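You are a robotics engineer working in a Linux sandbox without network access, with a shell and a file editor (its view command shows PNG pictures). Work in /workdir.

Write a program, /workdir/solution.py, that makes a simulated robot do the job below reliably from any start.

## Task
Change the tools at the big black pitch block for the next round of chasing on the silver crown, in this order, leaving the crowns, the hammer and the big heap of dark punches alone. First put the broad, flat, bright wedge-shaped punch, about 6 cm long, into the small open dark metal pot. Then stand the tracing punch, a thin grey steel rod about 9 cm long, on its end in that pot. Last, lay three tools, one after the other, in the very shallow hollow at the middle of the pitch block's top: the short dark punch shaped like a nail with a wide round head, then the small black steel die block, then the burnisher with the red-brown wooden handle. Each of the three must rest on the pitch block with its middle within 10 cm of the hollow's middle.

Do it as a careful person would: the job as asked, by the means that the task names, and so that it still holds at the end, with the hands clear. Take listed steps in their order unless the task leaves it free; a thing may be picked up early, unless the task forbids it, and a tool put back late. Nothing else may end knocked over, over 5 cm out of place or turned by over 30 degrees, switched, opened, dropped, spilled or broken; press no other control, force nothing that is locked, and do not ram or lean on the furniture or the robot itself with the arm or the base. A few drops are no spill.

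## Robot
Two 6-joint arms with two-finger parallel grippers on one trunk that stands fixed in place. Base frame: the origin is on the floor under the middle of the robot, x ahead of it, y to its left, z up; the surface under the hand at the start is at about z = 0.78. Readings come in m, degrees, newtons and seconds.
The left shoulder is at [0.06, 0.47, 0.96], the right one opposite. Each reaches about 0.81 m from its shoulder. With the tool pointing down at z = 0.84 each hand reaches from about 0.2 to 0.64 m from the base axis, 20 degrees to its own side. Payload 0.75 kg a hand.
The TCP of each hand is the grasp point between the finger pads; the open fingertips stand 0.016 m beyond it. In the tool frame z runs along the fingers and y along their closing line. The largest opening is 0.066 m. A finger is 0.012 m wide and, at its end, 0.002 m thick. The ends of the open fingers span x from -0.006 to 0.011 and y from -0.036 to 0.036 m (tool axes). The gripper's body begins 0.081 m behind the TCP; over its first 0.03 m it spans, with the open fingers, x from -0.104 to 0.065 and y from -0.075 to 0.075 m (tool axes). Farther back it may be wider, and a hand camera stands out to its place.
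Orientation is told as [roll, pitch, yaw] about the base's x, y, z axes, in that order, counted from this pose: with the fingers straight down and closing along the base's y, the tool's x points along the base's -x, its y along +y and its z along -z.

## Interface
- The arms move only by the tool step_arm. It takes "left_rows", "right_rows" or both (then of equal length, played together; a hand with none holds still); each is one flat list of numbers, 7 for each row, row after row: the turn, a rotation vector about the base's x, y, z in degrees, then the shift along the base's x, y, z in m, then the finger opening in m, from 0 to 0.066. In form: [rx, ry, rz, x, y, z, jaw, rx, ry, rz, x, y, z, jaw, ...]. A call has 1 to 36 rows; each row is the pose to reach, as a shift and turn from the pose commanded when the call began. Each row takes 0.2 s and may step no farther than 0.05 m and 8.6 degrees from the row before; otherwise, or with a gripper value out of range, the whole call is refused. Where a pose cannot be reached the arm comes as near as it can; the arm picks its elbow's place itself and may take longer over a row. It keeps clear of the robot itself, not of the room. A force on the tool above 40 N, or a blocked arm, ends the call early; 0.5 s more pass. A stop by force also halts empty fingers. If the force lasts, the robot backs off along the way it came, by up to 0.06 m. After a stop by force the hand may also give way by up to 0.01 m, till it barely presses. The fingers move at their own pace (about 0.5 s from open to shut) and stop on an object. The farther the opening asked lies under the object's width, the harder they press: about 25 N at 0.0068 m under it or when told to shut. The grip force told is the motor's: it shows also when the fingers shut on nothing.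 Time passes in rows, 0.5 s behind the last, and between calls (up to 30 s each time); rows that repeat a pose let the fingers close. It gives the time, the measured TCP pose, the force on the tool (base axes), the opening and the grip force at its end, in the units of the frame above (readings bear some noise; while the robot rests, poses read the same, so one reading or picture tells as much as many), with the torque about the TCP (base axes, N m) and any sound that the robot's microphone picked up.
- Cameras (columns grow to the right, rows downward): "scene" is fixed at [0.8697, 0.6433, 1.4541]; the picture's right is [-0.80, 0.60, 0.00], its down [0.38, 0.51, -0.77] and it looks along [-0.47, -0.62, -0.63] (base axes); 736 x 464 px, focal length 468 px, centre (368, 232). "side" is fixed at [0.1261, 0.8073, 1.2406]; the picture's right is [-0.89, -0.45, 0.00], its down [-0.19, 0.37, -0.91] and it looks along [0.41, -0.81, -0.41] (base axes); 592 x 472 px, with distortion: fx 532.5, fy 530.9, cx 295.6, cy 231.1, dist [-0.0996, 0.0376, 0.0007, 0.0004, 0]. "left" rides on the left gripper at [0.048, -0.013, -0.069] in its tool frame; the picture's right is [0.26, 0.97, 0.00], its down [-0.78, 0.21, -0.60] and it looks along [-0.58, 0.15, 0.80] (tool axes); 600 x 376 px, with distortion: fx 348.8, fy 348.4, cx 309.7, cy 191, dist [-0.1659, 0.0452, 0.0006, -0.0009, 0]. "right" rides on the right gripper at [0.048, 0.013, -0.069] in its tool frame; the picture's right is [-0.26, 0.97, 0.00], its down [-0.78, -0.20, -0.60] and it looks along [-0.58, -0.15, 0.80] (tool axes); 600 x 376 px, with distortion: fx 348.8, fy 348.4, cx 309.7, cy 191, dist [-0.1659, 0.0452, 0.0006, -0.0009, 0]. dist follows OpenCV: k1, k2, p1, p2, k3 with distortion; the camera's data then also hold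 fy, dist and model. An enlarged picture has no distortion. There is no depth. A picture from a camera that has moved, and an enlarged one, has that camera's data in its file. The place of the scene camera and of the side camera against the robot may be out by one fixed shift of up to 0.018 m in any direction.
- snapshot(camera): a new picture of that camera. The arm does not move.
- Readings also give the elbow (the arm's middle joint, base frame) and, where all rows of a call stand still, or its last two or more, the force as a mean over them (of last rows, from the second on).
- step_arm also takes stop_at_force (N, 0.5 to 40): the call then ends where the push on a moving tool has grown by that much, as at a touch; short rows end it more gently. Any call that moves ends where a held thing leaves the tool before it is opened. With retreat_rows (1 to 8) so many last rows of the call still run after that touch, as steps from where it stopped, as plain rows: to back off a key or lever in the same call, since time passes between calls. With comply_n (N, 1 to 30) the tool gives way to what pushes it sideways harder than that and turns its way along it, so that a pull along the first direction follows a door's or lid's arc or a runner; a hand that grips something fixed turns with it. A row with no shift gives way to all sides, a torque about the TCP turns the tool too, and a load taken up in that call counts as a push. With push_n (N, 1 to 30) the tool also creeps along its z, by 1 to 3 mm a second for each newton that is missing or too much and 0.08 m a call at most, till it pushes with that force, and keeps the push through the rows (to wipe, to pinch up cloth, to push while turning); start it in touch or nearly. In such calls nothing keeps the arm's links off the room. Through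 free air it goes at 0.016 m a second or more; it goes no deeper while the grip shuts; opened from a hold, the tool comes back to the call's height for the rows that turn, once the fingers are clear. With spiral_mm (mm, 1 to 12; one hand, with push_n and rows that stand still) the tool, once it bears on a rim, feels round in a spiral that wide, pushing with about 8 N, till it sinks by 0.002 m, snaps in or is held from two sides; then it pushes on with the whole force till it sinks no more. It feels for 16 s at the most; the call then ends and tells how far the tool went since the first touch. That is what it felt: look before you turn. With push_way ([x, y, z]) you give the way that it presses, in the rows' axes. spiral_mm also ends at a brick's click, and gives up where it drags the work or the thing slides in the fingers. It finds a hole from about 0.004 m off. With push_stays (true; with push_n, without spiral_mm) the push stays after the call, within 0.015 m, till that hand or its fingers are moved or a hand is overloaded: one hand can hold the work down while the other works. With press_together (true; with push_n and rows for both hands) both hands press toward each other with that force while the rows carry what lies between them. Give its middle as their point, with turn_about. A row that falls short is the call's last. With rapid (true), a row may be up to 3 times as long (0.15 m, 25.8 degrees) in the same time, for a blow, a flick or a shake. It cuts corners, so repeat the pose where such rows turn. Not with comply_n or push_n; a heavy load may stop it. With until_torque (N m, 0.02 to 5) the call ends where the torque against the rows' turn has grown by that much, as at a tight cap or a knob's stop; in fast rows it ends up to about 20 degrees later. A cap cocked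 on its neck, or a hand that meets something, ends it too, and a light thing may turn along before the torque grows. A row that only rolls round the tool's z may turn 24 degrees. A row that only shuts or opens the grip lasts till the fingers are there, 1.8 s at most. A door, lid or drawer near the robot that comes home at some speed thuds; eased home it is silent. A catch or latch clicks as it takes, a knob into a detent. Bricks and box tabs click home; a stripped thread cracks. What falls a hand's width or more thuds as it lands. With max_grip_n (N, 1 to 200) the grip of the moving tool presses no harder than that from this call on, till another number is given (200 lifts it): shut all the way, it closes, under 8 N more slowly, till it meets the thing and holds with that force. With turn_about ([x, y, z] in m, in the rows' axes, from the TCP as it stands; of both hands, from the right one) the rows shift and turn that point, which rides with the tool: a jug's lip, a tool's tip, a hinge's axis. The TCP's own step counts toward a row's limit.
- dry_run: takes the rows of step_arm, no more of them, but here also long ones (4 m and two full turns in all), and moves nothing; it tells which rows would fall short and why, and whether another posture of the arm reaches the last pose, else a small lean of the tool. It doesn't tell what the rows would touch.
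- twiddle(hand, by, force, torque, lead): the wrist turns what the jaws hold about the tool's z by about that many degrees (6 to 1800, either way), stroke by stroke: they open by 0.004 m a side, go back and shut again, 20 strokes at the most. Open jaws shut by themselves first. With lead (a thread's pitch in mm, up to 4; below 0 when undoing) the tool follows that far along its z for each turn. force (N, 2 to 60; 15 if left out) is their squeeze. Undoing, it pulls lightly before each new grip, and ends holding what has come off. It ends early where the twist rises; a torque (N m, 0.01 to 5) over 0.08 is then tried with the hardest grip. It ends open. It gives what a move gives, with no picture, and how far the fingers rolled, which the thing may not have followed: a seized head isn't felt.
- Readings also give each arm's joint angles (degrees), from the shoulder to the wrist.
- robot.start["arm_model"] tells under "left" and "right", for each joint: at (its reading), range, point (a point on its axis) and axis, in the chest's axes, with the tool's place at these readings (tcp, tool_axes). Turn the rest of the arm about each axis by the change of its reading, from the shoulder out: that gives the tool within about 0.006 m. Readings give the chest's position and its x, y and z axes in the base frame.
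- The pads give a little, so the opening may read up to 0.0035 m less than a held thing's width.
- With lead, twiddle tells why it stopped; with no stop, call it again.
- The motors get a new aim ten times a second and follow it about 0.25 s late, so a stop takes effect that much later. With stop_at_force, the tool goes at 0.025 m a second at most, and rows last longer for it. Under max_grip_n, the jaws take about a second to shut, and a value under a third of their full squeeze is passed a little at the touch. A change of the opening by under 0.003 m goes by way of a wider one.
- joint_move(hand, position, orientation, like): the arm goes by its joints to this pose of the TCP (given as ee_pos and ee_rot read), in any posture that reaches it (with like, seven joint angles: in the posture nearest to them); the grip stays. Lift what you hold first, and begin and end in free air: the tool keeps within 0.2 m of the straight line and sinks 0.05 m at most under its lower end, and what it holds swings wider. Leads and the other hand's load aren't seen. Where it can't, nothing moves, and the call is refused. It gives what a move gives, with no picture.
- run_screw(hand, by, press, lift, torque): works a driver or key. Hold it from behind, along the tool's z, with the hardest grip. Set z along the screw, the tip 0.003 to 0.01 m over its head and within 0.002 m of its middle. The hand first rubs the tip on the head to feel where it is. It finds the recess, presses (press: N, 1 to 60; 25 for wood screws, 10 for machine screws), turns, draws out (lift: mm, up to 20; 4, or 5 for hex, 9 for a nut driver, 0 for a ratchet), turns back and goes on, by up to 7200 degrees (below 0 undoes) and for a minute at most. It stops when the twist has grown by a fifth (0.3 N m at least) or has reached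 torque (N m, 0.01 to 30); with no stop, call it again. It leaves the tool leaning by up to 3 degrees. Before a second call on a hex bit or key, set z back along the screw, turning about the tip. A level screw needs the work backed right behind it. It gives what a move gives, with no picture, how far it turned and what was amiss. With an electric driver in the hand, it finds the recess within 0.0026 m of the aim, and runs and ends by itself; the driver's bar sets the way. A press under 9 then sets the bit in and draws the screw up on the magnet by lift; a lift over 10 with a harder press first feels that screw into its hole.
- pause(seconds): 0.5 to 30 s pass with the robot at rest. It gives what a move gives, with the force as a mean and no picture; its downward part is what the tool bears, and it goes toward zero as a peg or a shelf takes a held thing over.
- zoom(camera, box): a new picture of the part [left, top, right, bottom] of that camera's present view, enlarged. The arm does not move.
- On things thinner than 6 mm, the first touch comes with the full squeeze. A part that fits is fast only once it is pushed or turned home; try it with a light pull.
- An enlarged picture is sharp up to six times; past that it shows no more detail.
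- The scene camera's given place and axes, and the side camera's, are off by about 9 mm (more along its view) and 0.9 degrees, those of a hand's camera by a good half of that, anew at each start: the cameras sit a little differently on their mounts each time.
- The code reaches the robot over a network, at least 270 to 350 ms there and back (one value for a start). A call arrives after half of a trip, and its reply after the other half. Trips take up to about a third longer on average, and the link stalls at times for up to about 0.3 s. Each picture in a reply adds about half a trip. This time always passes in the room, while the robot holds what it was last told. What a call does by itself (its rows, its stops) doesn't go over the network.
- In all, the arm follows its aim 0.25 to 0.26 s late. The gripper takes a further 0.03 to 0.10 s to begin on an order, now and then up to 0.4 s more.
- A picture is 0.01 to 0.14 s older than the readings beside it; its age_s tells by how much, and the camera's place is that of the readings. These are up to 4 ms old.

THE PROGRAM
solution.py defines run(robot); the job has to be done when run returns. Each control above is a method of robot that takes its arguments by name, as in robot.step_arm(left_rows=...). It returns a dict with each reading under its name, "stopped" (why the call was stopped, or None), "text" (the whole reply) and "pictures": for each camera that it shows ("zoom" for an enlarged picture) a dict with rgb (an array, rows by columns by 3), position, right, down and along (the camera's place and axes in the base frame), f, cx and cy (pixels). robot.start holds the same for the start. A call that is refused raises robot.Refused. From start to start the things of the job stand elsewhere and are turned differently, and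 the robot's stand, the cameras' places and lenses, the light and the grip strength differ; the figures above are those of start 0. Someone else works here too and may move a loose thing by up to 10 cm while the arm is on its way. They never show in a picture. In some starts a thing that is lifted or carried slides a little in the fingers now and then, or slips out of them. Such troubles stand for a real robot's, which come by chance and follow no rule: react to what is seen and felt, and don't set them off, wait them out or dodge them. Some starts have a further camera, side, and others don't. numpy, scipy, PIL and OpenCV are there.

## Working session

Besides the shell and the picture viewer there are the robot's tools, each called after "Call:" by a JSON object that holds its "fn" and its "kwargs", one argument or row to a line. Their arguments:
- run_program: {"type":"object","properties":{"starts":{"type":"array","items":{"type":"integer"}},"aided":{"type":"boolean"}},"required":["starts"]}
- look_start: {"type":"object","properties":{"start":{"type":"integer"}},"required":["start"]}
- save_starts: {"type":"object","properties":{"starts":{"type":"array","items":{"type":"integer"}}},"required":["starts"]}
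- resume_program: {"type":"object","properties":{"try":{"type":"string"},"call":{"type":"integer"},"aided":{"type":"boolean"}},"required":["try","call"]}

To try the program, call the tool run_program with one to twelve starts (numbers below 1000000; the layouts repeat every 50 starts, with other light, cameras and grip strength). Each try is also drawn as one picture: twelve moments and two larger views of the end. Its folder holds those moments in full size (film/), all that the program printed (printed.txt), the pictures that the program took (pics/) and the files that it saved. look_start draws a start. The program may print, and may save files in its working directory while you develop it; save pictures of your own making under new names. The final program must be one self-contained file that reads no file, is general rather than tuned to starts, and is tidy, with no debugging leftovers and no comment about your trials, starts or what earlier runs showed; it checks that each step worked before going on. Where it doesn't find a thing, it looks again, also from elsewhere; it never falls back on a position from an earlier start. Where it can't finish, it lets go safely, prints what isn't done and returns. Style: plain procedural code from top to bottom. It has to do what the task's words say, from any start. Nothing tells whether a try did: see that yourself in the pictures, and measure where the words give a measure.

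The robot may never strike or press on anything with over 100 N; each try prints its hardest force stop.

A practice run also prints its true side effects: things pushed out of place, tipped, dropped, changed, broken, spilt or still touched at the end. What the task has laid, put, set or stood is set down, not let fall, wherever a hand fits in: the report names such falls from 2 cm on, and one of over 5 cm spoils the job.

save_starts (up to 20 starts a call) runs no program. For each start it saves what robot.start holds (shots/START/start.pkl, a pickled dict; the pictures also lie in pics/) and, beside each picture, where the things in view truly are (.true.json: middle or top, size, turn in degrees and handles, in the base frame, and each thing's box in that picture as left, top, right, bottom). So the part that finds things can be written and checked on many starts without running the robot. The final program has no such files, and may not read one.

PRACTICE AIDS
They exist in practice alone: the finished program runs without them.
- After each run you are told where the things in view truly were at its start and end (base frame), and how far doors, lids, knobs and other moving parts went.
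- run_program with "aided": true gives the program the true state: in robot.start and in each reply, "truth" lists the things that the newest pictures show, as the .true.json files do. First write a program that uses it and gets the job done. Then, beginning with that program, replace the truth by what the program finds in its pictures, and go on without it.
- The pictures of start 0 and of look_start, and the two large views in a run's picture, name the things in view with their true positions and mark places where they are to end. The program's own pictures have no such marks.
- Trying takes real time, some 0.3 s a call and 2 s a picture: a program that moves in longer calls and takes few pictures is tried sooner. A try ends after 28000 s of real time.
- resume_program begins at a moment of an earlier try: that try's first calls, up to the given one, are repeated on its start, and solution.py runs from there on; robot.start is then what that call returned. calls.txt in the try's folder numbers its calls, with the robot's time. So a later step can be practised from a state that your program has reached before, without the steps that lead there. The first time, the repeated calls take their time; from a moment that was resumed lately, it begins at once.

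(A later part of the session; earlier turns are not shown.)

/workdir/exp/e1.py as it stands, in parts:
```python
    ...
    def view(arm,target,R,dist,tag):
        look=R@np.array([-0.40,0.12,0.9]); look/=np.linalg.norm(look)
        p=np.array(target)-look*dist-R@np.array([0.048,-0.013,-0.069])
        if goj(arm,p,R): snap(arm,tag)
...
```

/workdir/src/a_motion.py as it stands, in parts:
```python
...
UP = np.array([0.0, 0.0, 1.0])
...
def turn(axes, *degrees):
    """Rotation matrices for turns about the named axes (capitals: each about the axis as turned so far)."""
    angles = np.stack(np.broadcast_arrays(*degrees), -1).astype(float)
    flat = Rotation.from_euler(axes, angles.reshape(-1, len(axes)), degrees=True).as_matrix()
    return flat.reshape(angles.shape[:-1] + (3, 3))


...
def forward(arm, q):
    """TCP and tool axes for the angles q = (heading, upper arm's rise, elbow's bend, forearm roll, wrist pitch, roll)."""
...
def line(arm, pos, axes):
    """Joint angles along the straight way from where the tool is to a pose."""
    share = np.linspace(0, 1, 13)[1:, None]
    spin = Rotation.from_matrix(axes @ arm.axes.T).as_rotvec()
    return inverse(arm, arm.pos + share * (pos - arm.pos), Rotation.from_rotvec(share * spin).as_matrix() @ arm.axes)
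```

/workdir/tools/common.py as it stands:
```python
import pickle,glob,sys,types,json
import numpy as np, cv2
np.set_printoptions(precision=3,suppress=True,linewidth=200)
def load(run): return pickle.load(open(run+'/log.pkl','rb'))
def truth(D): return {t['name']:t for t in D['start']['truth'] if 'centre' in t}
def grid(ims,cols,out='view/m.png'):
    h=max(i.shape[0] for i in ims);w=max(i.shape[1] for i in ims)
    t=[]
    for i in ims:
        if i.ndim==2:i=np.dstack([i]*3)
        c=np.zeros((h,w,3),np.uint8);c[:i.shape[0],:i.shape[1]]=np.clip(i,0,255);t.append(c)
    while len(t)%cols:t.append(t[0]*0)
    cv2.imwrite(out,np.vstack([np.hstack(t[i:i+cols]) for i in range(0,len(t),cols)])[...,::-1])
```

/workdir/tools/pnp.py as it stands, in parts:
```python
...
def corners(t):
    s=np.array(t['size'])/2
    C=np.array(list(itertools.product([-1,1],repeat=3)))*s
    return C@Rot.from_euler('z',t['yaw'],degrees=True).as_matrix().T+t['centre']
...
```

View /workdir/view/m.png

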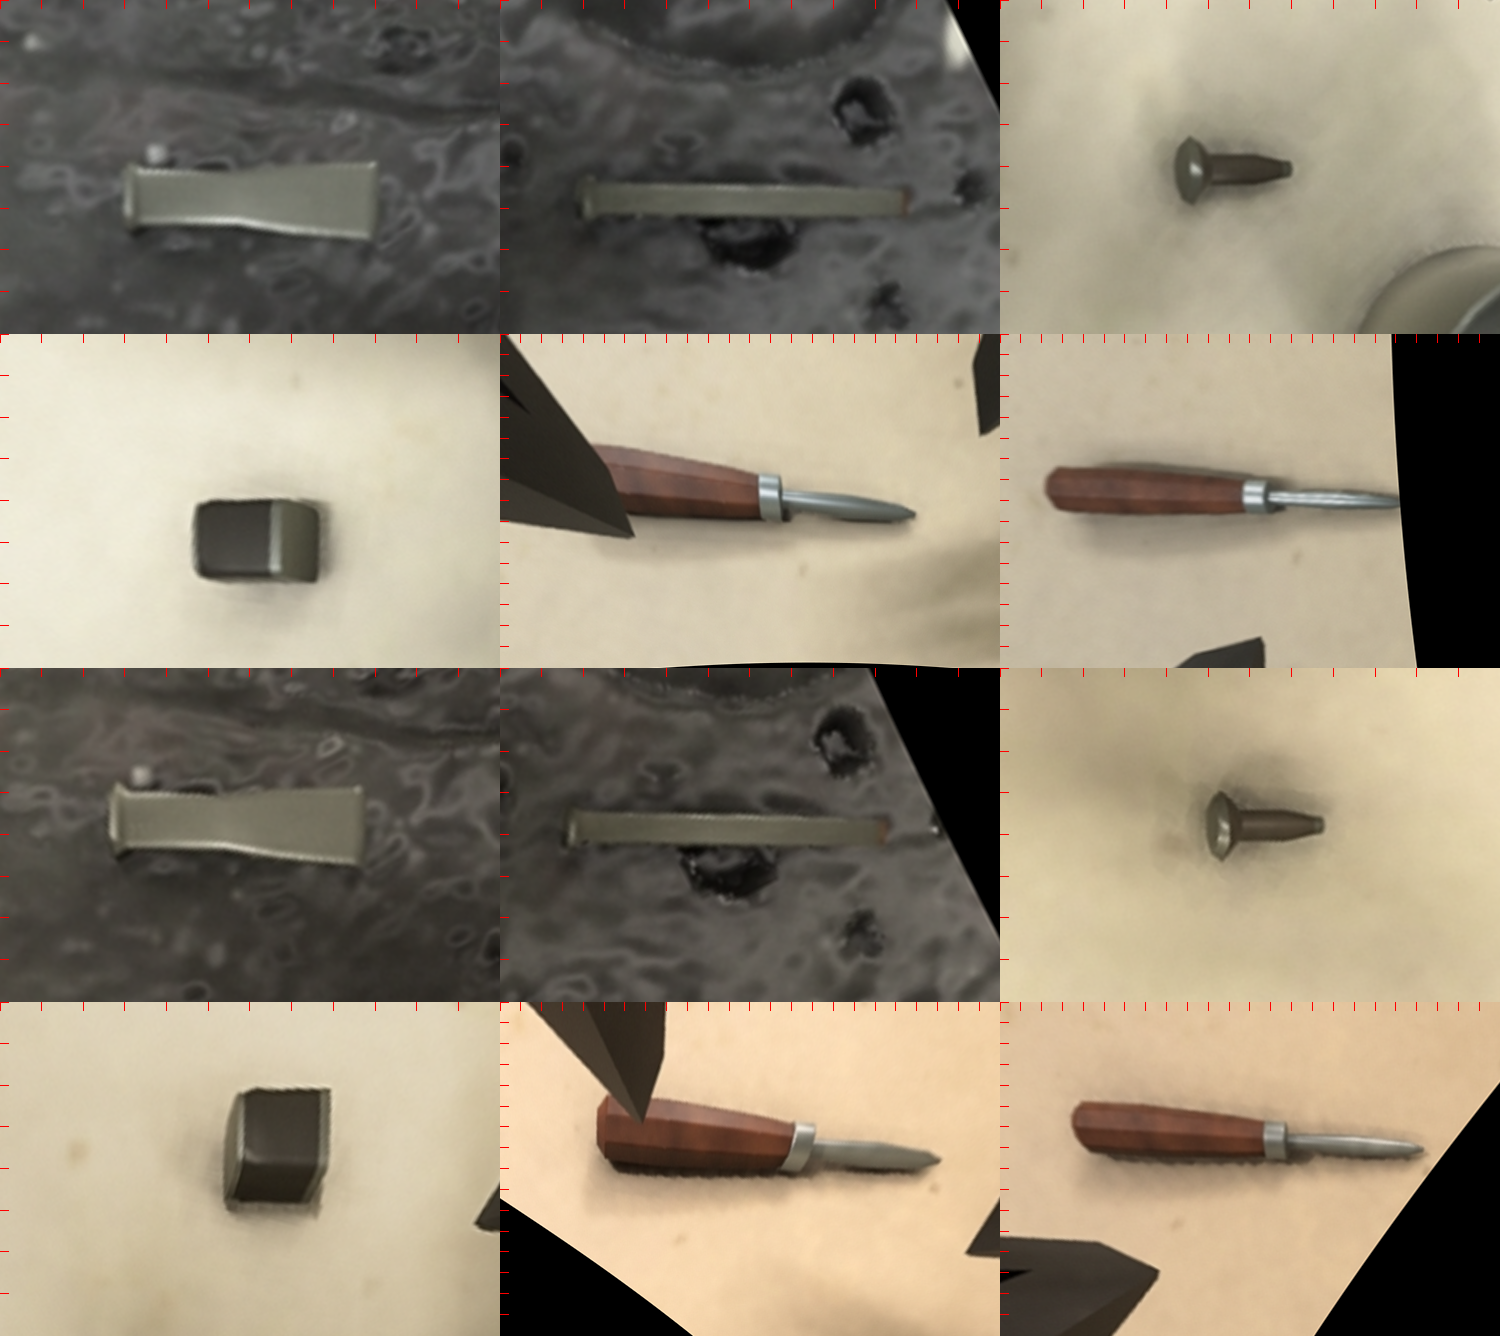

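```bash
cd /workdir; cat > tools/an5.py <<'E'
import sys;sys.path.insert(0,'tools')
from common import *
ims=[]
for run in ['runs/004_start1','runs/004_start9','runs/004_start7']:
    D=load(run);sn=[l for l in D['log'] if l['kind']=='snap' and l['tag'] in('both','broad','rod')]
    for i in (1,4,-1):
        rgb=sn[i]['pic']['rgb'][:230,100:500].astype(np.float32)
        l=np.log(cv2.GaussianBlur(rgb,(0,0),1)+8)
        yb=(l[...,0]+l[...,1])/2-l[...,2]; gr=l[...,1]-l[...,0]
        yb-=np.median(yb);gr-=np.median(gr)
        ims+=[rgb,128+yb*800,128+gr*1600,128+(yb+gr)*600]
grid(ims[:24],4)
E
python3 tools/an5.py
```

```text
(no output)
```

View /workdir/view/m.png

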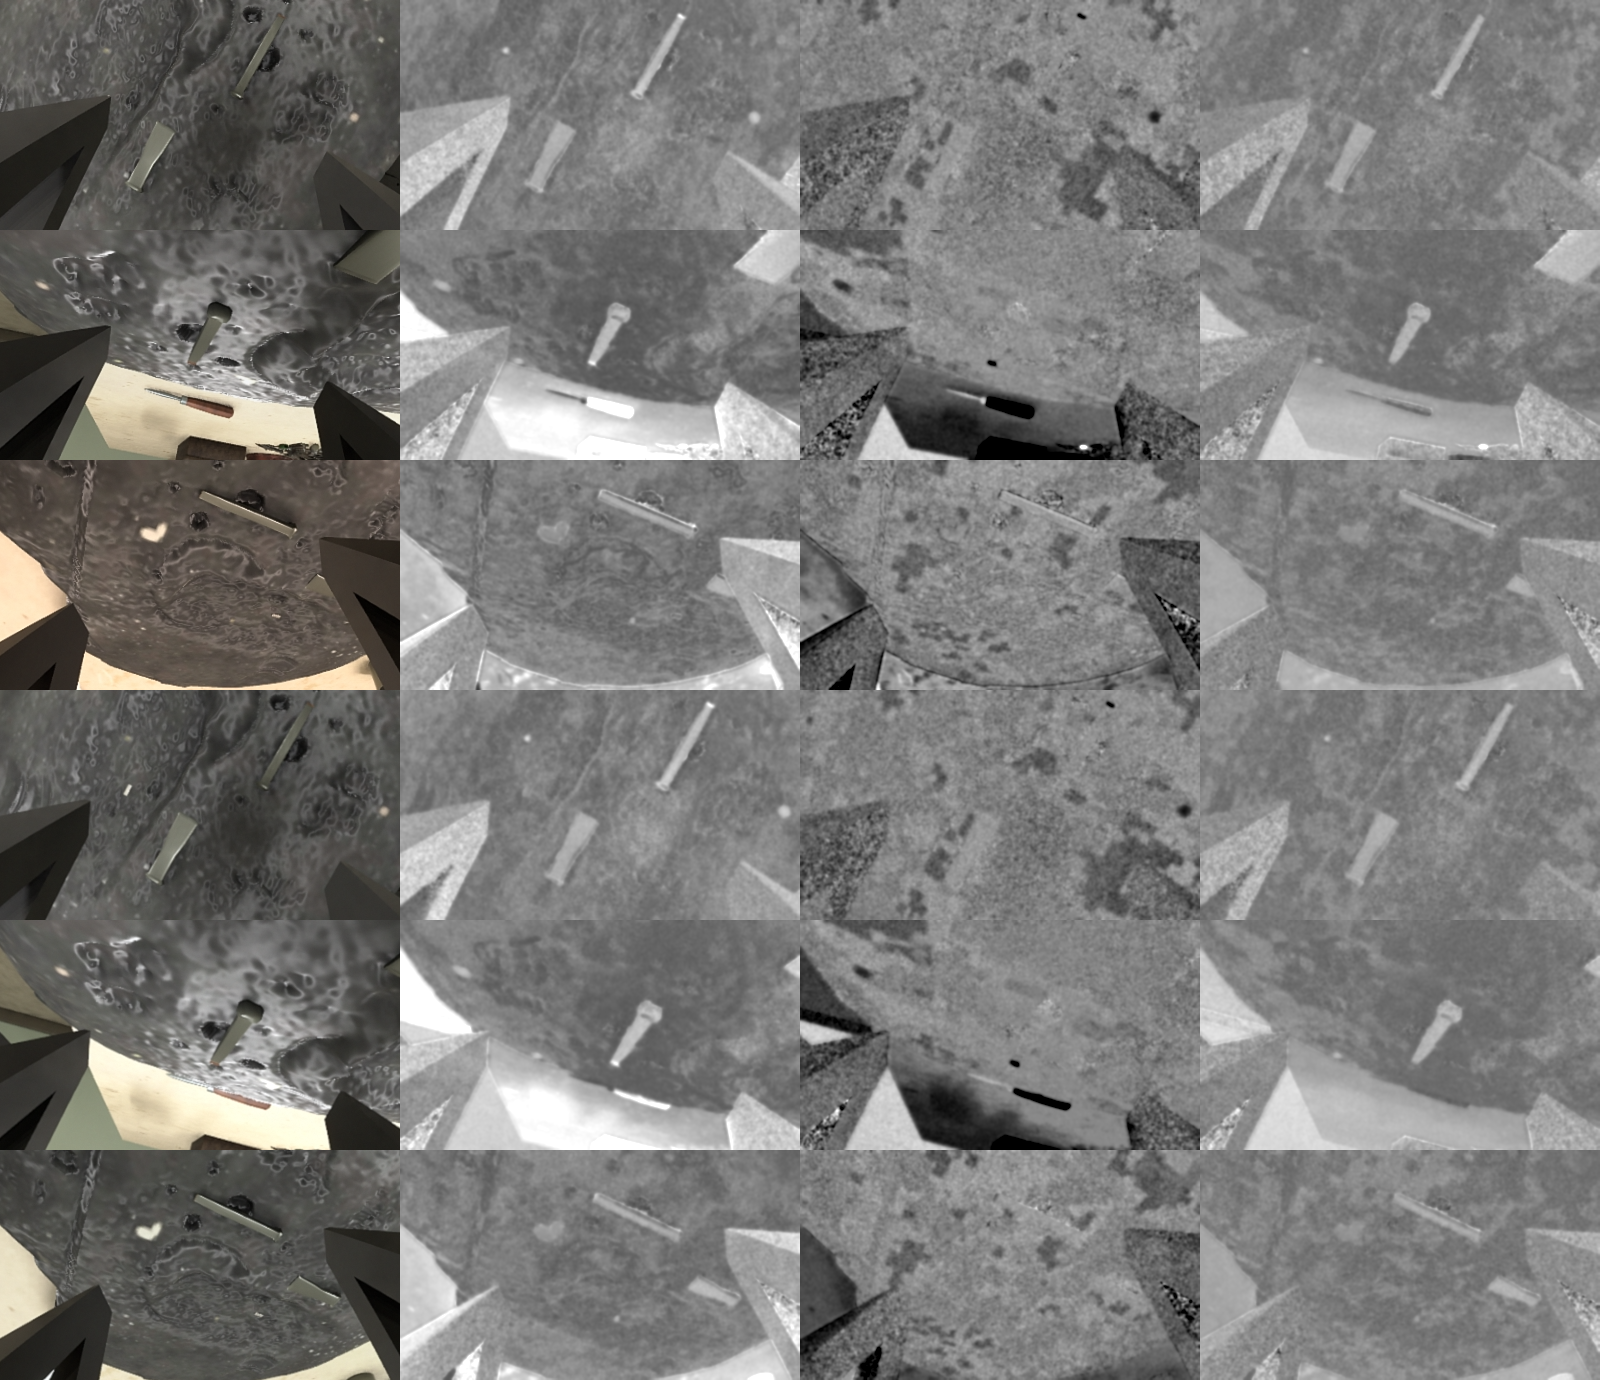

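```bash
cd /workdir
cat > tools/an6.py <<'E'
import sys;sys.path.insert(0,'tools')
from common import *
ims=[]
for run in ['runs/004_start1','runs/004_start9','runs/004_start7']:
    D=load(run);sn=[l for l in D['log'] if l['kind']=='snap']
    p=[l for l in sn if l['tag']=='pot']
    ims+=[p[0]['pic']['rgb'][:300,80:520],p[-1]['pic']['rgb'][:300,80:520]]
    mx=np.max([l['pic']['rgb'] for l in sn if l['h']=='left' and l['tag']=='mid'][:3],0)
    ims+=[np.hstack([cv2.resize(mx[75:150,160:215],None,fx=4,fy=4,interpolation=0),cv2.resize(mx[135:210,400:455],None,fx=4,fy=4,interpolation=0)])]
grid(ims,3)
E
python3 tools/an6.py
```

```text
(no output)
```

View /workdir/view/m.png

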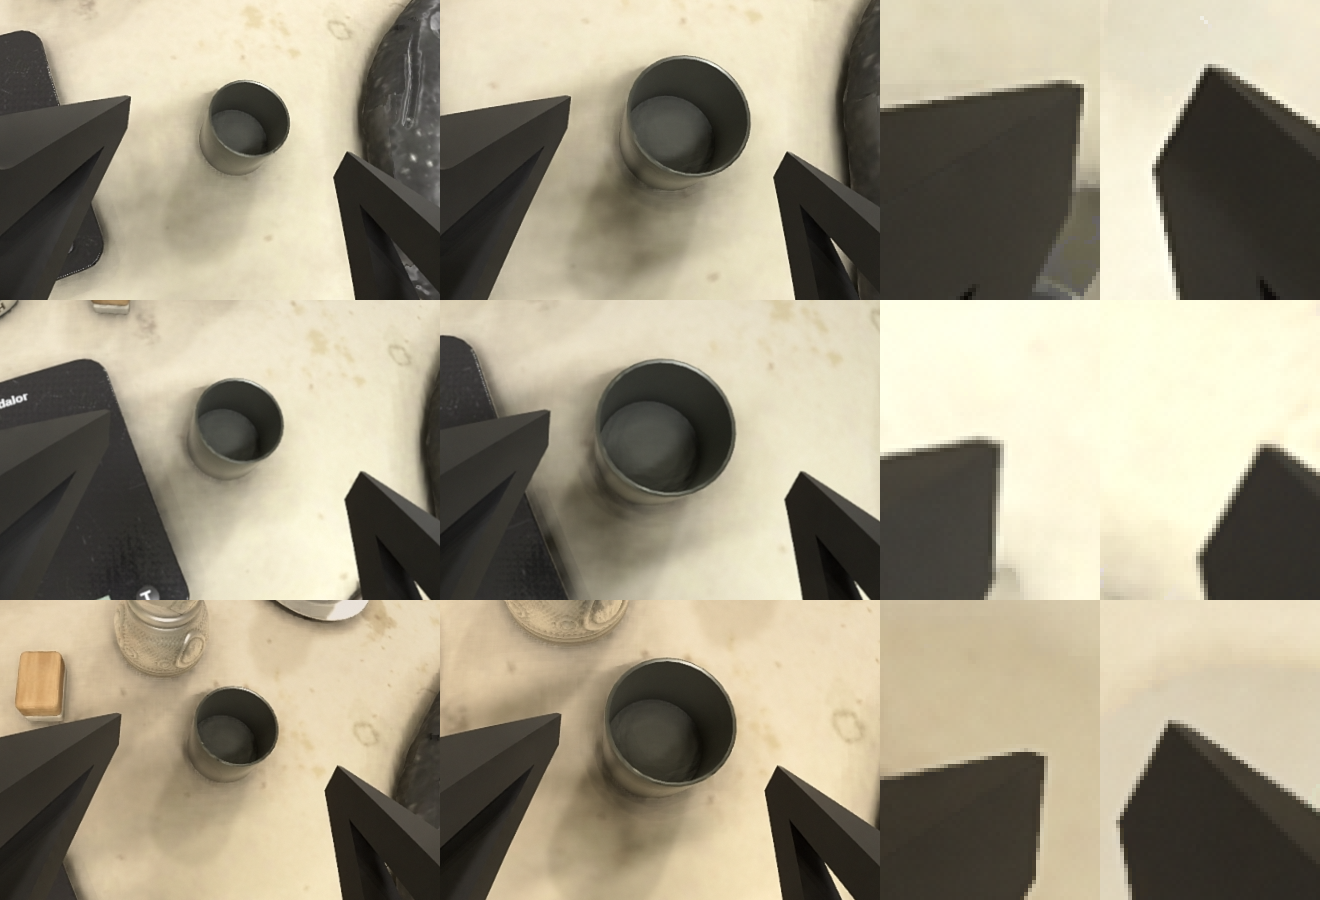

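```bash
cd /workdir; cat > src/b_vision.py <<'E'


def make_view(pic):
    """A picture with its camera."""
    return SimpleNamespace(rgb=pic["rgb"].astype(np.float32), pos=np.array(pic["position"]),
                           axes=np.array([pic["right"], pic["down"], pic["along"]]).T,
                           matrix=np.array([[pic["f"], 0, pic["cx"] - 0.5], [0, pic.get("fy", pic["f"]), pic["cy"] - 0.5], [0, 0, 1]]),
                           dist=np.array(pic.get("dist", np.zeros(5)), float), clear=np.ones(pic["rgb"].shape[:2], np.float32))


def project(view, points):
    """Pixels of points; those behind or far beside the camera land outside the picture."""
    local = (points - view.pos) @ view.axes
    flat = np.clip(local[..., :2] / np.maximum(local[..., 2:], 1e-6), -3, 3)
    r2 = np.minimum((flat ** 2).sum(-1, keepdims=True), 2.0)
    return flat * (1 + view.dist[0] * r2 + view.dist[1] * r2 ** 2) * np.diag(view.matrix)[:2] + view.matrix[:2, 2]


def rays(view, pixels):
    flat = cv2.undistortPoints(np.reshape(pixels, (-1, 1, 2)).astype(float), view.matrix, view.dist * [1, 1, 0, 0, 0])[:, 0]
    return np.c_[flat, np.ones(len(flat))] @ view.axes.T


def onto(view, points, z):
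    """Where the camera's lines of sight through these points meet a level plane."""
    return view.pos[:2] + (points[..., :2] - view.pos[:2]) * (z - view.pos[2]) / (points[..., 2:] - view.pos[2])


def plan_of(view, centre, half, z, cell):
    """The picture redrawn on a level plane as seen from above: rows run along y, columns along x."""
    steps = np.arange(-half, half, cell)
    x, y = np.meshgrid(centre[0] + steps, centre[1] + steps)
    pixels = project(view, np.stack([x, y, np.full_like(x, z)], -1)).astype(np.float32)
    return SimpleNamespace(view=view, corner=np.array([x[0, 0], y[0, 0]]), cell=cell, z=z,
                           rgb=cv2.remap(view.rgb, pixels, None, cv2.INTER_LINEAR),
                           clear=cv2.remap(view.clear, pixels, None, cv2.INTER_LINEAR) > 0.99)


def disc(radius):
    size = 2 * max(int(round(radius)), 1) + 1
    return cv2.getStructuringElement(cv2.MORPH_ELLIPSE, (size, size))


def cue(rgb, kind):
    """How much each pixel looks like a tool: dark on the bench, yellower than the pitch, or red."""
    red, green, blue = np.moveaxis(np.log(rgb + 8), -1, 0)
    if kind == "dark":
        return -np.sqrt(rgb.mean(-1) / 255)
    return (red + green) / 2 - blue if kind == "yellow" else red - green


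def loft(sections, corners, droop=0.0):
    """A tool's surface as rings of points, from (place along it, half width, half height) in mm; its tip is at +x."""
    ring = np.array([(a * y, b * z) for y, z in corners for a in (-1, 1) for b in (-1, 1)])
    rings = np.array([np.c_[np.full(len(ring), x), ring * (w, h)] for x, w, h in sections]) / 1000
    return rings @ turn("y", droop).T


ROUND = [(1, 0.2), (0.85, 0.57), (0.57, 0.85), (0.2, 1)]
SQUARE = [(1, 0.65), (0.75, 1)]
SHAPES = {
    "broad punch": loft([(-31, 6, 2.5), (-29, 9.5, 4.5), (-27, 7.5, 3), (-3, 6.8, 3), (12, 8.6, 2), (31, 9.3, 0.7)], SQUARE, 2),
    "tracing punch": loft([(-40, 3, 2.5), (-38, 5.3, 4.5), (-35, 4, 3), (15, 3.9, 3), (40, 3, 1)], SQUARE, 2),
    "nail punch": loft([(-14.5, 2, 2), (-12.8, 5.5, 5.5), (-10.5, 7.6, 7.6), (-7.5, 3.5, 3.5), (5, 3.5, 3.5), (14.5, 1.7, 1.7)], ROUND, 12),
    "die block": loft([(-11.5, 8.3, 6.8), (-10.3, 9.5, 8), (10.3, 9.5, 8), (11.5, 8.3, 6.8)], SQUARE),
    "burnisher": loft([(-78.5, 5, 5), (-73, 10, 10), (-45, 10, 10), (9, 7, 7)], ROUND, 3),
}


def draw(plan, rings, pose):
    """The tool's silhouette in a plan, for pose = (x, y, z, yaw)."""
    c, s = np.cos(np.radians(pose[3])), np.sin(np.radians(pose[3]))
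    points = rings @ np.array([[c, s, 0], [-s, c, 0], [0, 0, 1]]) + pose[:3]
    fine = ((onto(plan.view, points, plan.z) - plan.corner) / plan.cell * 2 + 0.5) * 16
    canvas = np.zeros(np.multiply(plan.clear.shape, 2), np.uint8)
    for pair in np.concatenate([fine[:-1], fine[1:]], 1).astype(np.int32):
        cv2.fillConvexPoly(canvas, cv2.convexHull(pair), 255, cv2.LINE_8, 4)
    return cv2.resize(canvas, plan.clear.shape[::-1], interpolation=cv2.INTER_AREA).astype(np.float32) / 255


def likeness(a, b):
    a, b = a - a.mean(), b - b.mean()
    return float(a @ b / (np.sqrt((a @ a) * (b @ b)) + 1e-9))


def fit_shape(view, name, kind, spot, z):
    """Fits a tool's silhouette near a spot. Returns its likeness (0 to 1), pose and the share of it in sight."""
    rings = SHAPES[name]
    middle = (rings[..., 0].max() + rings[..., 0].min()) / 2
    length = np.ptp(rings[..., 0])
    plan = plan_of(view, spot, length * 0.62 + 0.022, z, max(length / 130, 0.0004))
    image = cue(plan.rgb, kind)

    def judge(pose, near=None):
        shape = draw(plan, rings, pose)
        if near is None:
            near = (cv2.dilate(shape, disc(0.005 / plan.cell)) > 0.5) & plan.clear
        return likeness(shape[near], image[near]) if near.sum() > 20 else 0.0

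    def refine(pose, rounds):
        for _ in range(rounds):
            near = (cv2.dilate(draw(plan, rings, pose), disc(0.005 / plan.cell)) > 0.5) & plan.clear
            sight = (pose[:3] - view.pos) * 0.03
            steps = np.array([[0.0015, 0, 0, 0], [0, 0.0015, 0, 0], [*sight, 0], [0, 0, 0, 0.2 / length]])
            drift = lambda p: (max(abs(p[2] - z) - 0.012, 0) / 0.03) ** 2
            pose = minimize(lambda p: drift(p) - judge(p, near), pose, method="Nelder-Mead",
                            options=dict(initial_simplex=np.r_[[pose], pose + steps], maxfev=110, xatol=1e-2, fatol=2e-4)).x
        return pose

    tries = [np.array([spot[0] - middle * np.cos(np.radians(a)), spot[1] - middle * np.sin(np.radians(a)), z, a]) for a in range(0, 360, 6)]
    pose = max(tries, key=judge)
    other = pose + [2 * middle * np.cos(np.radians(pose[3])), 2 * middle * np.sin(np.radians(pose[3])), 0, 90 if name == "die block" else 180]
    pose = refine(max([refine(pose, 1), refine(other, 1)], key=judge), 1)
    shape = draw(plan, rings, pose)
    return judge(pose), pose, shape[plan.clear].sum() / max(shape.sum(), 1)


def fit_pot(view, spot, z):
    """Fits the inner edge of the pot's rim near a spot. Returns the share of it that was found, and its middle."""
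    angles = np.radians(np.arange(0, 360, 4))
    spokes = np.c_[np.cos(angles), np.sin(angles), 0 * angles]
    light = cv2.GaussianBlur(np.log(view.rgb.mean(-1) + 10), (0, 0), 0.6)
    middle = np.array([*spot[:2], z])
    for reach in (0.007, 0.004, 0.003):
        radii = POT_RADIUS + np.arange(-reach, reach, 0.0002)
        points = middle + spokes[:, None] * radii[:, None]
        pixels = project(view, points).astype(np.float32)
        rise = ndimage.gaussian_filter1d(cv2.remap(light, pixels, None, cv2.INTER_LINEAR), 1.5, axis=1, order=1, mode="nearest")
        first = np.argmax((rise > 0.55 * rise.max(1, keepdims=True)) & (rise >= np.roll(rise, -1, 1)), 1)
        seen = (cv2.remap(view.clear, pixels, None, cv2.INTER_LINEAR).min(1) > 0.99) & (rise.max(1) > 0.012)
        if seen.sum() < 15:
            return 0.0, middle
        edge = points[np.arange(len(angles)), first][seen]
        misses = lambda m: np.linalg.norm(onto(view, edge, m[2]) - m[:2], axis=1) - POT_RADIUS
        middle = least_squares(lambda m: np.r_[misses(m), (m[2] - z) * 0.02], middle, loss="cauchy", f_scale=0.0004).x
    return np.sum(np.abs(misses(middle)) < 0.0009) / len(angles), middle


POT_RADIUS = 0.031


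def fingertip_rays(view, tool):
    """The fingers' mask and, in tool axes, the lines of sight to the two fingertips' nearer corners."""
    grey = view.rgb.mean(-1)
    rows, cols = np.indices(grey.shape)
    sight = (rays(view, np.stack([cols, rows], -1)) @ tool).reshape(grey.shape + (3,))
    labels, _ = ndimage.label(grey < 0.55 * np.percentile(grey, 85))
    mask, tips = np.zeros(grey.shape, bool), []
    for side in (-1, 1):
        finger = labels == np.bincount(labels[-100:, :100].ravel() if side < 0 else labels[-100:, -100:].ravel())[1:].argmax() + 1
        lead = np.where(finger, (sight[..., 0] - 0.5 * side * sight[..., 1]) / sight[..., 2], -9)
        tips.append(sight[np.unravel_index(lead.argmax(), lead.shape)])
        mask |= finger
    return mask, np.array(tips)
E
cat > tools/an7.py <<'E'
import sys;sys.path.insert(0,'tools')
from common import *
exec(open('src/a_motion.py').read());exec(open('src/b_vision.py').read())
import time
out=[]
N={'broad punch':('broad punch','yellow'),'tracing punch':('tracing punch','yellow'),'doming punch':('nail punch','dark'),'steel die block':('die block','dark'),'burnisher':('burnisher','red')}
for run in sorted(glob.glob('runs/004_start*')):
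    D=load(run);T=truth(D);sn=[l for l in D['log'] if l['kind']=='snap']
    for h in('left','right'):
        S=[l for l in sn if l['h']==h]
        v=make_view(S[0]['pic']);v.rgb=np.max([l['pic']['rgb'] for l in S if l['tag'] in('mid','burn','small')],0).astype(np.float32)
        mask,tips=fingertip_rays(v,S[0]['axes'])
        cam=(v.pos-S[0]['pos'])@S[0]['axes']
        t=tips/tips[:,2:]; depth=S[0]['width']/(t[1,1]-t[0,1]); mid=t.mean(0)*depth
        print(run,h,'cam',cam*1000,'corner',(cam+mid)*1000,'dx',((t[1,0]-t[0,0])*depth*1000).round(2))
        clear=1-cv2.dilate(mask.astype(np.uint8),disc(4)).astype(np.float32)
        for l in S: l['clear']=clear; l['tipmid']=mid
    pickle.dump(D,open(run+'/log2.pkl','wb'))
E
python3 tools/an7.py
```

```text
runs/004_start0 left cam [ 47.328 -13.417 -68.846] corner [ 6.748  1.787 18.945] dx -0.67
runs/004_start0 right cam [ 47.224  12.41  -69.457] corner [9.819 1.393 9.224] dx 0.02
runs/004_start1 left cam [ 46.835 -12.429 -68.799] corner [ 5.1    2.555 22.408] dx -1.08
runs/004_start1 right cam [ 47.397  13.189 -69.255] corner [14.636 -0.97  11.292] dx 0.74
runs/004_start12 left cam [ 48.099 -13.019 -69.016] corner [ 9.953  0.821 18.915] dx 0.56
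runs/004_start12 right cam [ 48.11   12.242 -69.173] corner [10.736 -3.93  14.239] dx 0.37
runs/004_start2 left cam [ 47.309 -12.203 -68.808] corner [15.537 -2.515 14.797] dx -0.63
runs/004_start2 right cam [ 47.325  13.    -69.23 ] corner [ 8.601 -3.786 17.705] dx 0.76
runs/004_start7 left cam [ 48.003 -12.135 -69.084] corner [ 1.727  1.36  19.92 ] dx -0.5
runs/004_start7 right cam [ 47.771  13.249 -69.27 ] corner [ 8.203  1.683 11.463] dx 0.47
runs/004_start9 left cam [ 48.128 -12.432 -69.072] corner [8.686 1.166 6.786] dx -0.59
runs/004_start9 right cam [ 47.76   12.556 -69.566] corner [10.733  1.594 21.057] dx 0.23
```

```bash
cd /workdir; cat > tools/an8.py <<'E'
import sys;sys.path.insert(0,'tools')
from common import *
exec(open('src/a_motion.py').read());exec(open('src/b_vision.py').read())
ims=[]
for run,h in [('runs/004_start0','left'),('runs/004_start7','right')]:
    D=pickle.load(open(run+'/log2.pkl','rb'))
    S=[l for l in D['log'] if l['kind']=='snap' and l['h']==h]
    v=make_view(S[0]['pic']);v.rgb=np.max([l['pic']['rgb'] for l in S if l['tag'] in('mid','burn','small')],0).astype(np.float32)
    v.axes=S[0]['axes'].T@v.axes; v.pos=np.array([.009,0,.016])-S[0]['tipmid']
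    for y in(-.033,.033):
        x,z=np.meshgrid(np.arange(-.045,.04,.00025),np.arange(-.07,.03,.00025))
        m=project(v,np.stack([x,x*0+y,z],-1)).astype(np.float32)
        im=cv2.remap(np.sqrt(v.rgb/255)*255,m,None,1).astype(np.uint8)
        for k in np.arange(-.04,.04,.01):cv2.line(im,(int((k+.045)/.00025),0),(int((k+.045)/.00025),400),(255,0,0) if abs(k)<1e-6 else (0,160,255))
        for k in np.arange(-.07,.03,.01):cv2.line(im,(0,int((k+.07)/.00025)),(400,int((k+.07)/.00025)),(255,0,0) if abs(k)<1e-6 else (0,160,255))
        ims.append(im)
grid(ims,4)
E
python3 tools/an8.py
```

```text
(no output)
```

View /workdir/view/m.png

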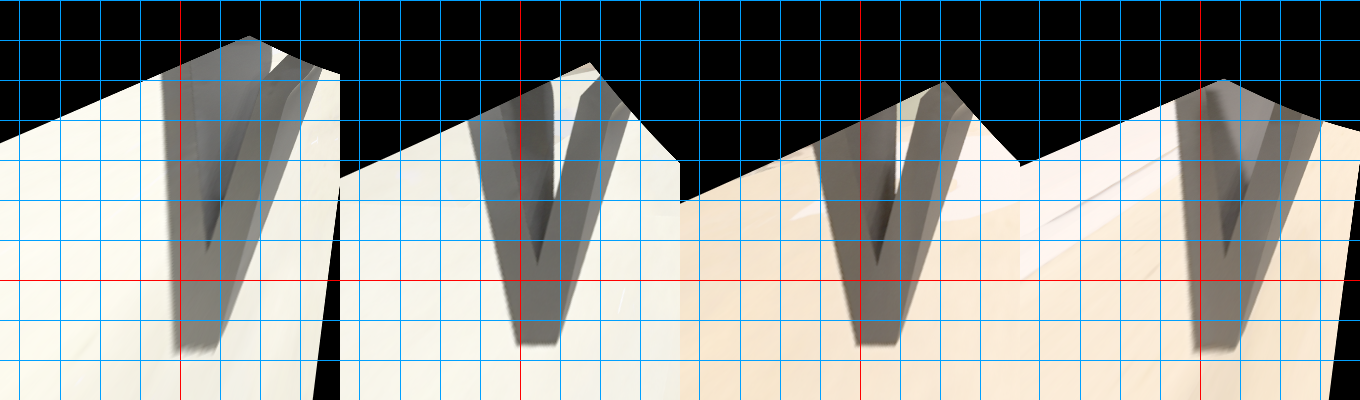

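```bash
cd /workdir; cat > tools/an9.py <<'E'
import sys;sys.path.insert(0,'tools')
from common import *
exec(open('src/a_motion.py').read());exec(open('src/b_vision.py').read())
import time
N={'broad punch':('broad punch','yellow'),'tracing punch':('tracing punch','yellow'),'doming punch':('nail punch','dark'),'steel die block':('die block','dark'),'burnisher':('burnisher','red'),'punch pot':('pot','')}
def blobs(view,name,kind,centre,half,z):
    rings=SHAPES[name];plan=plan_of(view,centre,half,z,0.001)
    im=cv2.GaussianBlur(cue(plan.rgb,kind),(0,0),1.0)
    im[~plan.clear]=im[plan.clear].max() if plan.clear.any() else 0
    top=cv2.morphologyEx(im,cv2.MORPH_TOPHAT,disc(20))
    lab,n=ndimage.label(top>{'dark':.2,'yellow':.085,'red':.2}[kind])
    res=[]
    for i in range(1,n+1):
        yx=np.argwhere(lab==i)
        if 120<len(yx)<3500: res.append(plan.corner+yx.mean(0)[::-1]*plan.cell)
    return res
obs=[];ims=[]
for run in sorted(glob.glob('runs/004_start*')):
    D=pickle.load(open(run+'/log2.pkl','rb'));T=truth(D);sn=[l for l in D['log'] if l['kind']=='snap']
    for k,l in enumerate(sn):
        v=make_view(l['pic']);v.clear=l['clear']
        v.pos=l['pos']+l['axes']@(np.array([.0075,0,.016])-l['tipmid'])
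        for n,(name,kind) in N.items():
            c=np.array(T[n]['centre'])
            if n=='punch pot': c[2]=.835
            u=project(v,c)
            if not(20<u[0]<580 and 10<u[1]<360) or v.clear[int(u[1]),int(u[0])]<1 or np.linalg.norm(c-v.pos)>.45: continue
            t0=time.time()
            if name=='pot':
                best=max([fit_pot(v,c+[dx,dy,0],.835) for dx in(-.012,0,.012) for dy in(-.012,0,.012)],key=lambda r:r[0]); sc,pose,seen=best[0],np.r_[best[1],0],1
            else:
                r=[fit_shape(v,name,kind,b,c[2]) for b in blobs(v,name,kind,c,.08,c[2]) if np.linalg.norm(b-c[:2])<.06]
                if not r: print(run,k,l['tag'],name,'none');continue
                sc,pose,seen=max(r,key=lambda r:r[0])
            obs.append(dict(run=run,k=k,h=l['h'],name=name,sc=sc,seen=seen,pose=pose,true=c,yaw=T[n]['yaw'],campos=v.pos,q=l['q'],qs=l['qs'],pos=l['pos'],axes=l['axes'],tag=l['tag'],t=time.time()-t0))
pickle.dump(obs,open('obs.pkl','wb'))
for name in [x[0] for x in N.values()]:
    O=[o for o in obs if o['name']==name]
    print(name,len(O),'score pct',np.percentile([o['sc'] for o in O],[0,10,50,90]),'t',np.mean([o['t'] for o in O]))
    O=[o for o in O if o['sc']>.6 and o['seen']>.95]
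    e=np.array([o['pose'][:3]-o['true'] for o in O])*1000
    print('   err mean',e.mean(0),'sd',e.std(0),'yawerr',np.percentile([abs((o['pose'][3]-o['yaw']+180)%360-180) for o in O],[50,80,90,100]))
    rr=np.array([np.linalg.norm(o['pose'][:3]-o['campos'])/np.linalg.norm(o['true']-o['campos']) for o in O]); print('   range ratio',rr.mean(),rr.std())
E
time python3 tools/an9.py
```

```text
runs/004_start0 0 both broad punch none
runs/004_start0 1 both broad punch none
runs/004_start0 5 rod broad punch none
runs/004_start1 0 both broad punch none
runs/004_start1 1 both broad punch none
runs/004_start1 5 rod broad punch none
runs/004_start1 25 both tracing punch none
runs/004_start12 0 both broad punch none
runs/004_start12 1 both broad punch none
runs/004_start12 5 rod broad punch none
runs/004_start12 23 both tracing punch none
runs/004_start2 0 both broad punch none
runs/004_start2 1 both broad punch none
runs/004_start2 19 small nail punch none
runs/004_start2 25 both broad punch none
runs/004_start2 25 both tracing punch none
runs/004_start7 1 both broad punch none
runs/004_start7 5 rod broad punch none
runs/004_start7 26 both tracing punch none
runs/004_start9 0 both broad punch none
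runs/004_start9 1 both broad punch none
runs/004_start9 5 rod broad punch none
runs/004_start9 24 both broad punch none
runs/004_start9 24 both tracing punch none
broad punch 16 score pct [0.665 0.787 0.918 0.938] t 0.3861328363418579
   err mean [ 1.573 -3.672 -2.594] sd [4.704 6.162 7.217] yawerr [  1.071   2.871  89.719 179.315]
   range ratio 1.0264862108314867 0.031022385911110645
tracing punch 37 score pct [0.716 0.832 0.88  0.901] t 0.35525429570997086
   err mean [-1.88  -1.852  1.619] sd [5.224 7.594 6.49 ] yawerr [  1.151   2.059   2.703 179.324]
   range ratio 1.0003780779542575 0.0315039939536034
nail punch 63 score pct [0.729 0.804 0.862 0.909] t 0.38172152307298446
   err mean [0.106 0.409 6.138] sd [7.82  9.854 5.77 ] yawerr [ 2.242  3.288  6.43  17.228]
   range ratio 0.9746967244779884 0.028575752478848252
die block 48 score pct [0.681 0.731 0.852 0.924] t 0.3206823219855626
   err mean [2.455 1.375 0.253] sd [5.013 7.874 6.745] yawerr [ 88.908 177.91  179.104 179.905]
   range ratio 1.0016596894951857 0.025229968061906492
burnisher 23 score pct [0.727 0.821 0.916 0.959] t 0.3251315510791281
   err mean [ 11.172   5.464 -11.545] sd [ 7.666 10.042  2.497] yawerr [1.947 2.176 2.49  2.547]
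   range ratio 1.058984092304879 0.02447201291759689
pot 41 score pct [0.    0.533 0.8   0.967] t 0.30879214914833625
   err mean [ 1.408 -2.723 -3.837] sd [3.927 6.101 9.276] yawerr [146. 152. 176. 176.]
   range ratio 1.0147490702806308 0.02118263144480404
real	1m20.463s
user	1m18.552s
sys	0m0.511s
```

```bash
cd /workdir; cat > tools/an10.py <<'E'
import sys;sys.path.insert(0,'tools')
from common import *
exec(open('src/a_motion.py').read())
obs=[o for o in pickle.load(open('obs.pkl','rb')) if o['sc']>.7 and o['seen']>.97 and o['h']=='left']
arm=SimpleNamespace(shoulder=np.array([.06,.47,.96]),links=np.array([.3059,.3,.1998]))
def grav(q):
    p,A=forward(arm,q); up=turn('ZY',q[:,0],-q[:,1]);fo=turn('ZY',q[:,0],q[:,2]-q[:,1])
    rad=turn('z',q[:,0])[...,0];lat=turn('z',q[:,0])[...,1]
    h=A[...,2]
    a=np.cos(np.radians(q[:,1]));b=np.cos(np.radians(q[:,2]-q[:,1]));c=(h*rad).sum(1)
    ax4=fo[...,0];ax5=(fo@turn('x',q[:,3]))[...,1]
    t4=(np.cross(h,-UP)*ax4).sum(1);t5=(np.cross(h,-UP)*ax5).sum(1);t6=(np.cross(-A[...,0],-UP)*h).sum(1)
    return a,b,c,t4,t5,t6
def fit(O,mode,show=False):
    q=np.array([o['q'] for o in O]);qs=np.array([o['qs'] for o in O]);pos=np.array([o['pos'] for o in O]);ax=np.array([o['axes'] for o in O])
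    cam=np.einsum('nij,ni->nj',ax,np.array([o['campos'] for o in O])-pos)
    loc=np.einsum('nij,ni->nj',ax,np.array([o['pose'][:3]-o['campos'] for o in O])); loc/=np.linalg.norm(loc,axis=1)[:,None]
    tr=np.array([o['true'] for o in O]);runs=sorted(set(o['run'] for o in O));ri=np.array([runs.index(o['run']) for o in O])
    a,b,c,t4,t5,t6=grav(q);n=len(runs)
    lead=qs-q; d=np.sign(lead-np.c_[0*a,1.3*a+.3,-.5+0*a,0*a,-.2+0*a,0*a])
    def model(x):
        P=x[:n*12].reshape(n,12)[ri];g=x[n*12:]
        dq=P[:,:6]*('j' in mode)
        if 'g' in mode: dq=dq+np.c_[0*a,g[0]*(a+.6*b+.2*c),g[1]*(b+.35*c),g[2]*t4,g[3]*t5,g[4]*t6]
        if 'b' in mode: dq=dq+d*g[5:11]
        p,A=forward(arm,q+dq)
        C=p+np.einsum('nij,nj->ni',A,cam+P[:,6:9]*('c' in mode)/1000)
        A=A@Rotation.from_rotvec(P[:,9:12]*('r' in mode),degrees=True).as_matrix()
        w=np.einsum('nij,nj->ni',A,loc);v=tr-C
        return (v-w*(v*w).sum(1)[:,None])*1000,p-pos
    f=lambda x:np.r_[model(x)[0].ravel(),(x[:n*12].reshape(n,12)/np.r_[[2]*6,[1.5]*3,[.6 if 'j' in mode else 3]*3]).ravel(),x[n*12:]/5]
    s=least_squares(f,np.zeros(n*12+11),loss='soft_l1',f_scale=1.5)
    r=np.linalg.norm(model(s.x)[0],axis=1)
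    print(mode,'med %.1f p90 %.1f'%(np.median(r),np.percentile(r,90)),'global',s.x[n*12:].round(2))
    if show:
        print(s.x[:n*12].reshape(n,12).round(1)); print('tcp err sd',(model(s.x)[1]*1000).std(0),(model(s.x)[1]*1000).mean(0))
        for i,run in enumerate(runs): print(run,np.median(r[ri==i]).round(1),(model(s.x)[1][ri==i]*1000).mean(0).round(1),(model(s.x)[1][ri==i]*1000).std(0).round(1))
for m in ['','r','rc','j','jrc','jrcg']: fit(obs,m)
fit(obs,'jrcgb',True)
E
time python3 tools/an10.py
```

```text
 med 6.9 p90 14.6 global [0. 0. 0. 0. 0. 0. 0. 0. 0. 0. 0.]
r med 4.9 p90 12.5 global [0. 0. 0. 0. 0. 0. 0. 0. 0. 0. 0.]
rc med 4.7 p90 12.5 global [0. 0. 0. 0. 0. 0. 0. 0. 0. 0. 0.]
j med 1.5 p90 3.0 global [0. 0. 0. 0. 0. 0. 0. 0. 0. 0. 0.]
jrc med 1.0 p90 2.2 global [0. 0. 0. 0. 0. 0. 0. 0. 0. 0. 0.]
jrcg med 1.0 p90 1.9 global [-0.25 -0.29 -0.11  0.2  -0.33  0.    0.    0.    0.    0.    0.  ]
jrcgb med 1.0 p90 1.9 global [-0.34 -0.3  -0.16  0.19 -0.29 -0.    0.    0.03 -0.04 -0.01 -0.04]
[[-1.1  0.8  0.9  2.9 -1.1 -2.2  0.8 -0.6 -2.3 -0.   0.1 -0.1]
 [ 0.5  0.7  1.  -1.5 -1.2 -1.1  1.4 -1.7 -1.9 -0.3 -0.3  0. ]
 [ 1.2 -0.2 -0.7 -2.3  2.3  1.6  2.8  0.8  2.4 -0.2 -0.6 -0. ]
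 [-0.3  0.3  0.1  0.7  0.  -1.9  1.  -0.1 -0.7  0.2  0.1 -0.2]
 [ 0.4  0.6  0.3 -0.6  0.5 -0.7  0.8 -0.4 -0.1 -0.   0.4 -0. ]
 [ 0.4  0.2 -0.2 -0.5  1.1 -1.7  2.1  1.2  0.2  0.7 -0.4 -0.4]]
tcp err sd [1.905 2.307 2.045] [-0.361  0.752  0.505]
runs/004_start0 0.9 [-1.2 -1.1 -1.1] [2.7 2.6 2.7]
runs/004_start1 0.9 [1.  0.7 0.2] [1.7 2.7 1.2]
runs/004_start12 1.6 [-0.1  2.4  2.1] [2.5 2.2 2.6]
runs/004_start2 0.6 [ 0.  -0.8 -0. ] [0.7 0.7 1.2]
runs/004_start7 0.7 [-1.   1.2  1.4] [0.7 0.7 0.7]
runs/004_start9 1.2 [-0.8  2.2  0.5] [1.  1.2 1.1]
real	0m9.637s
user	0m13.174s
sys	0m0.229s
```

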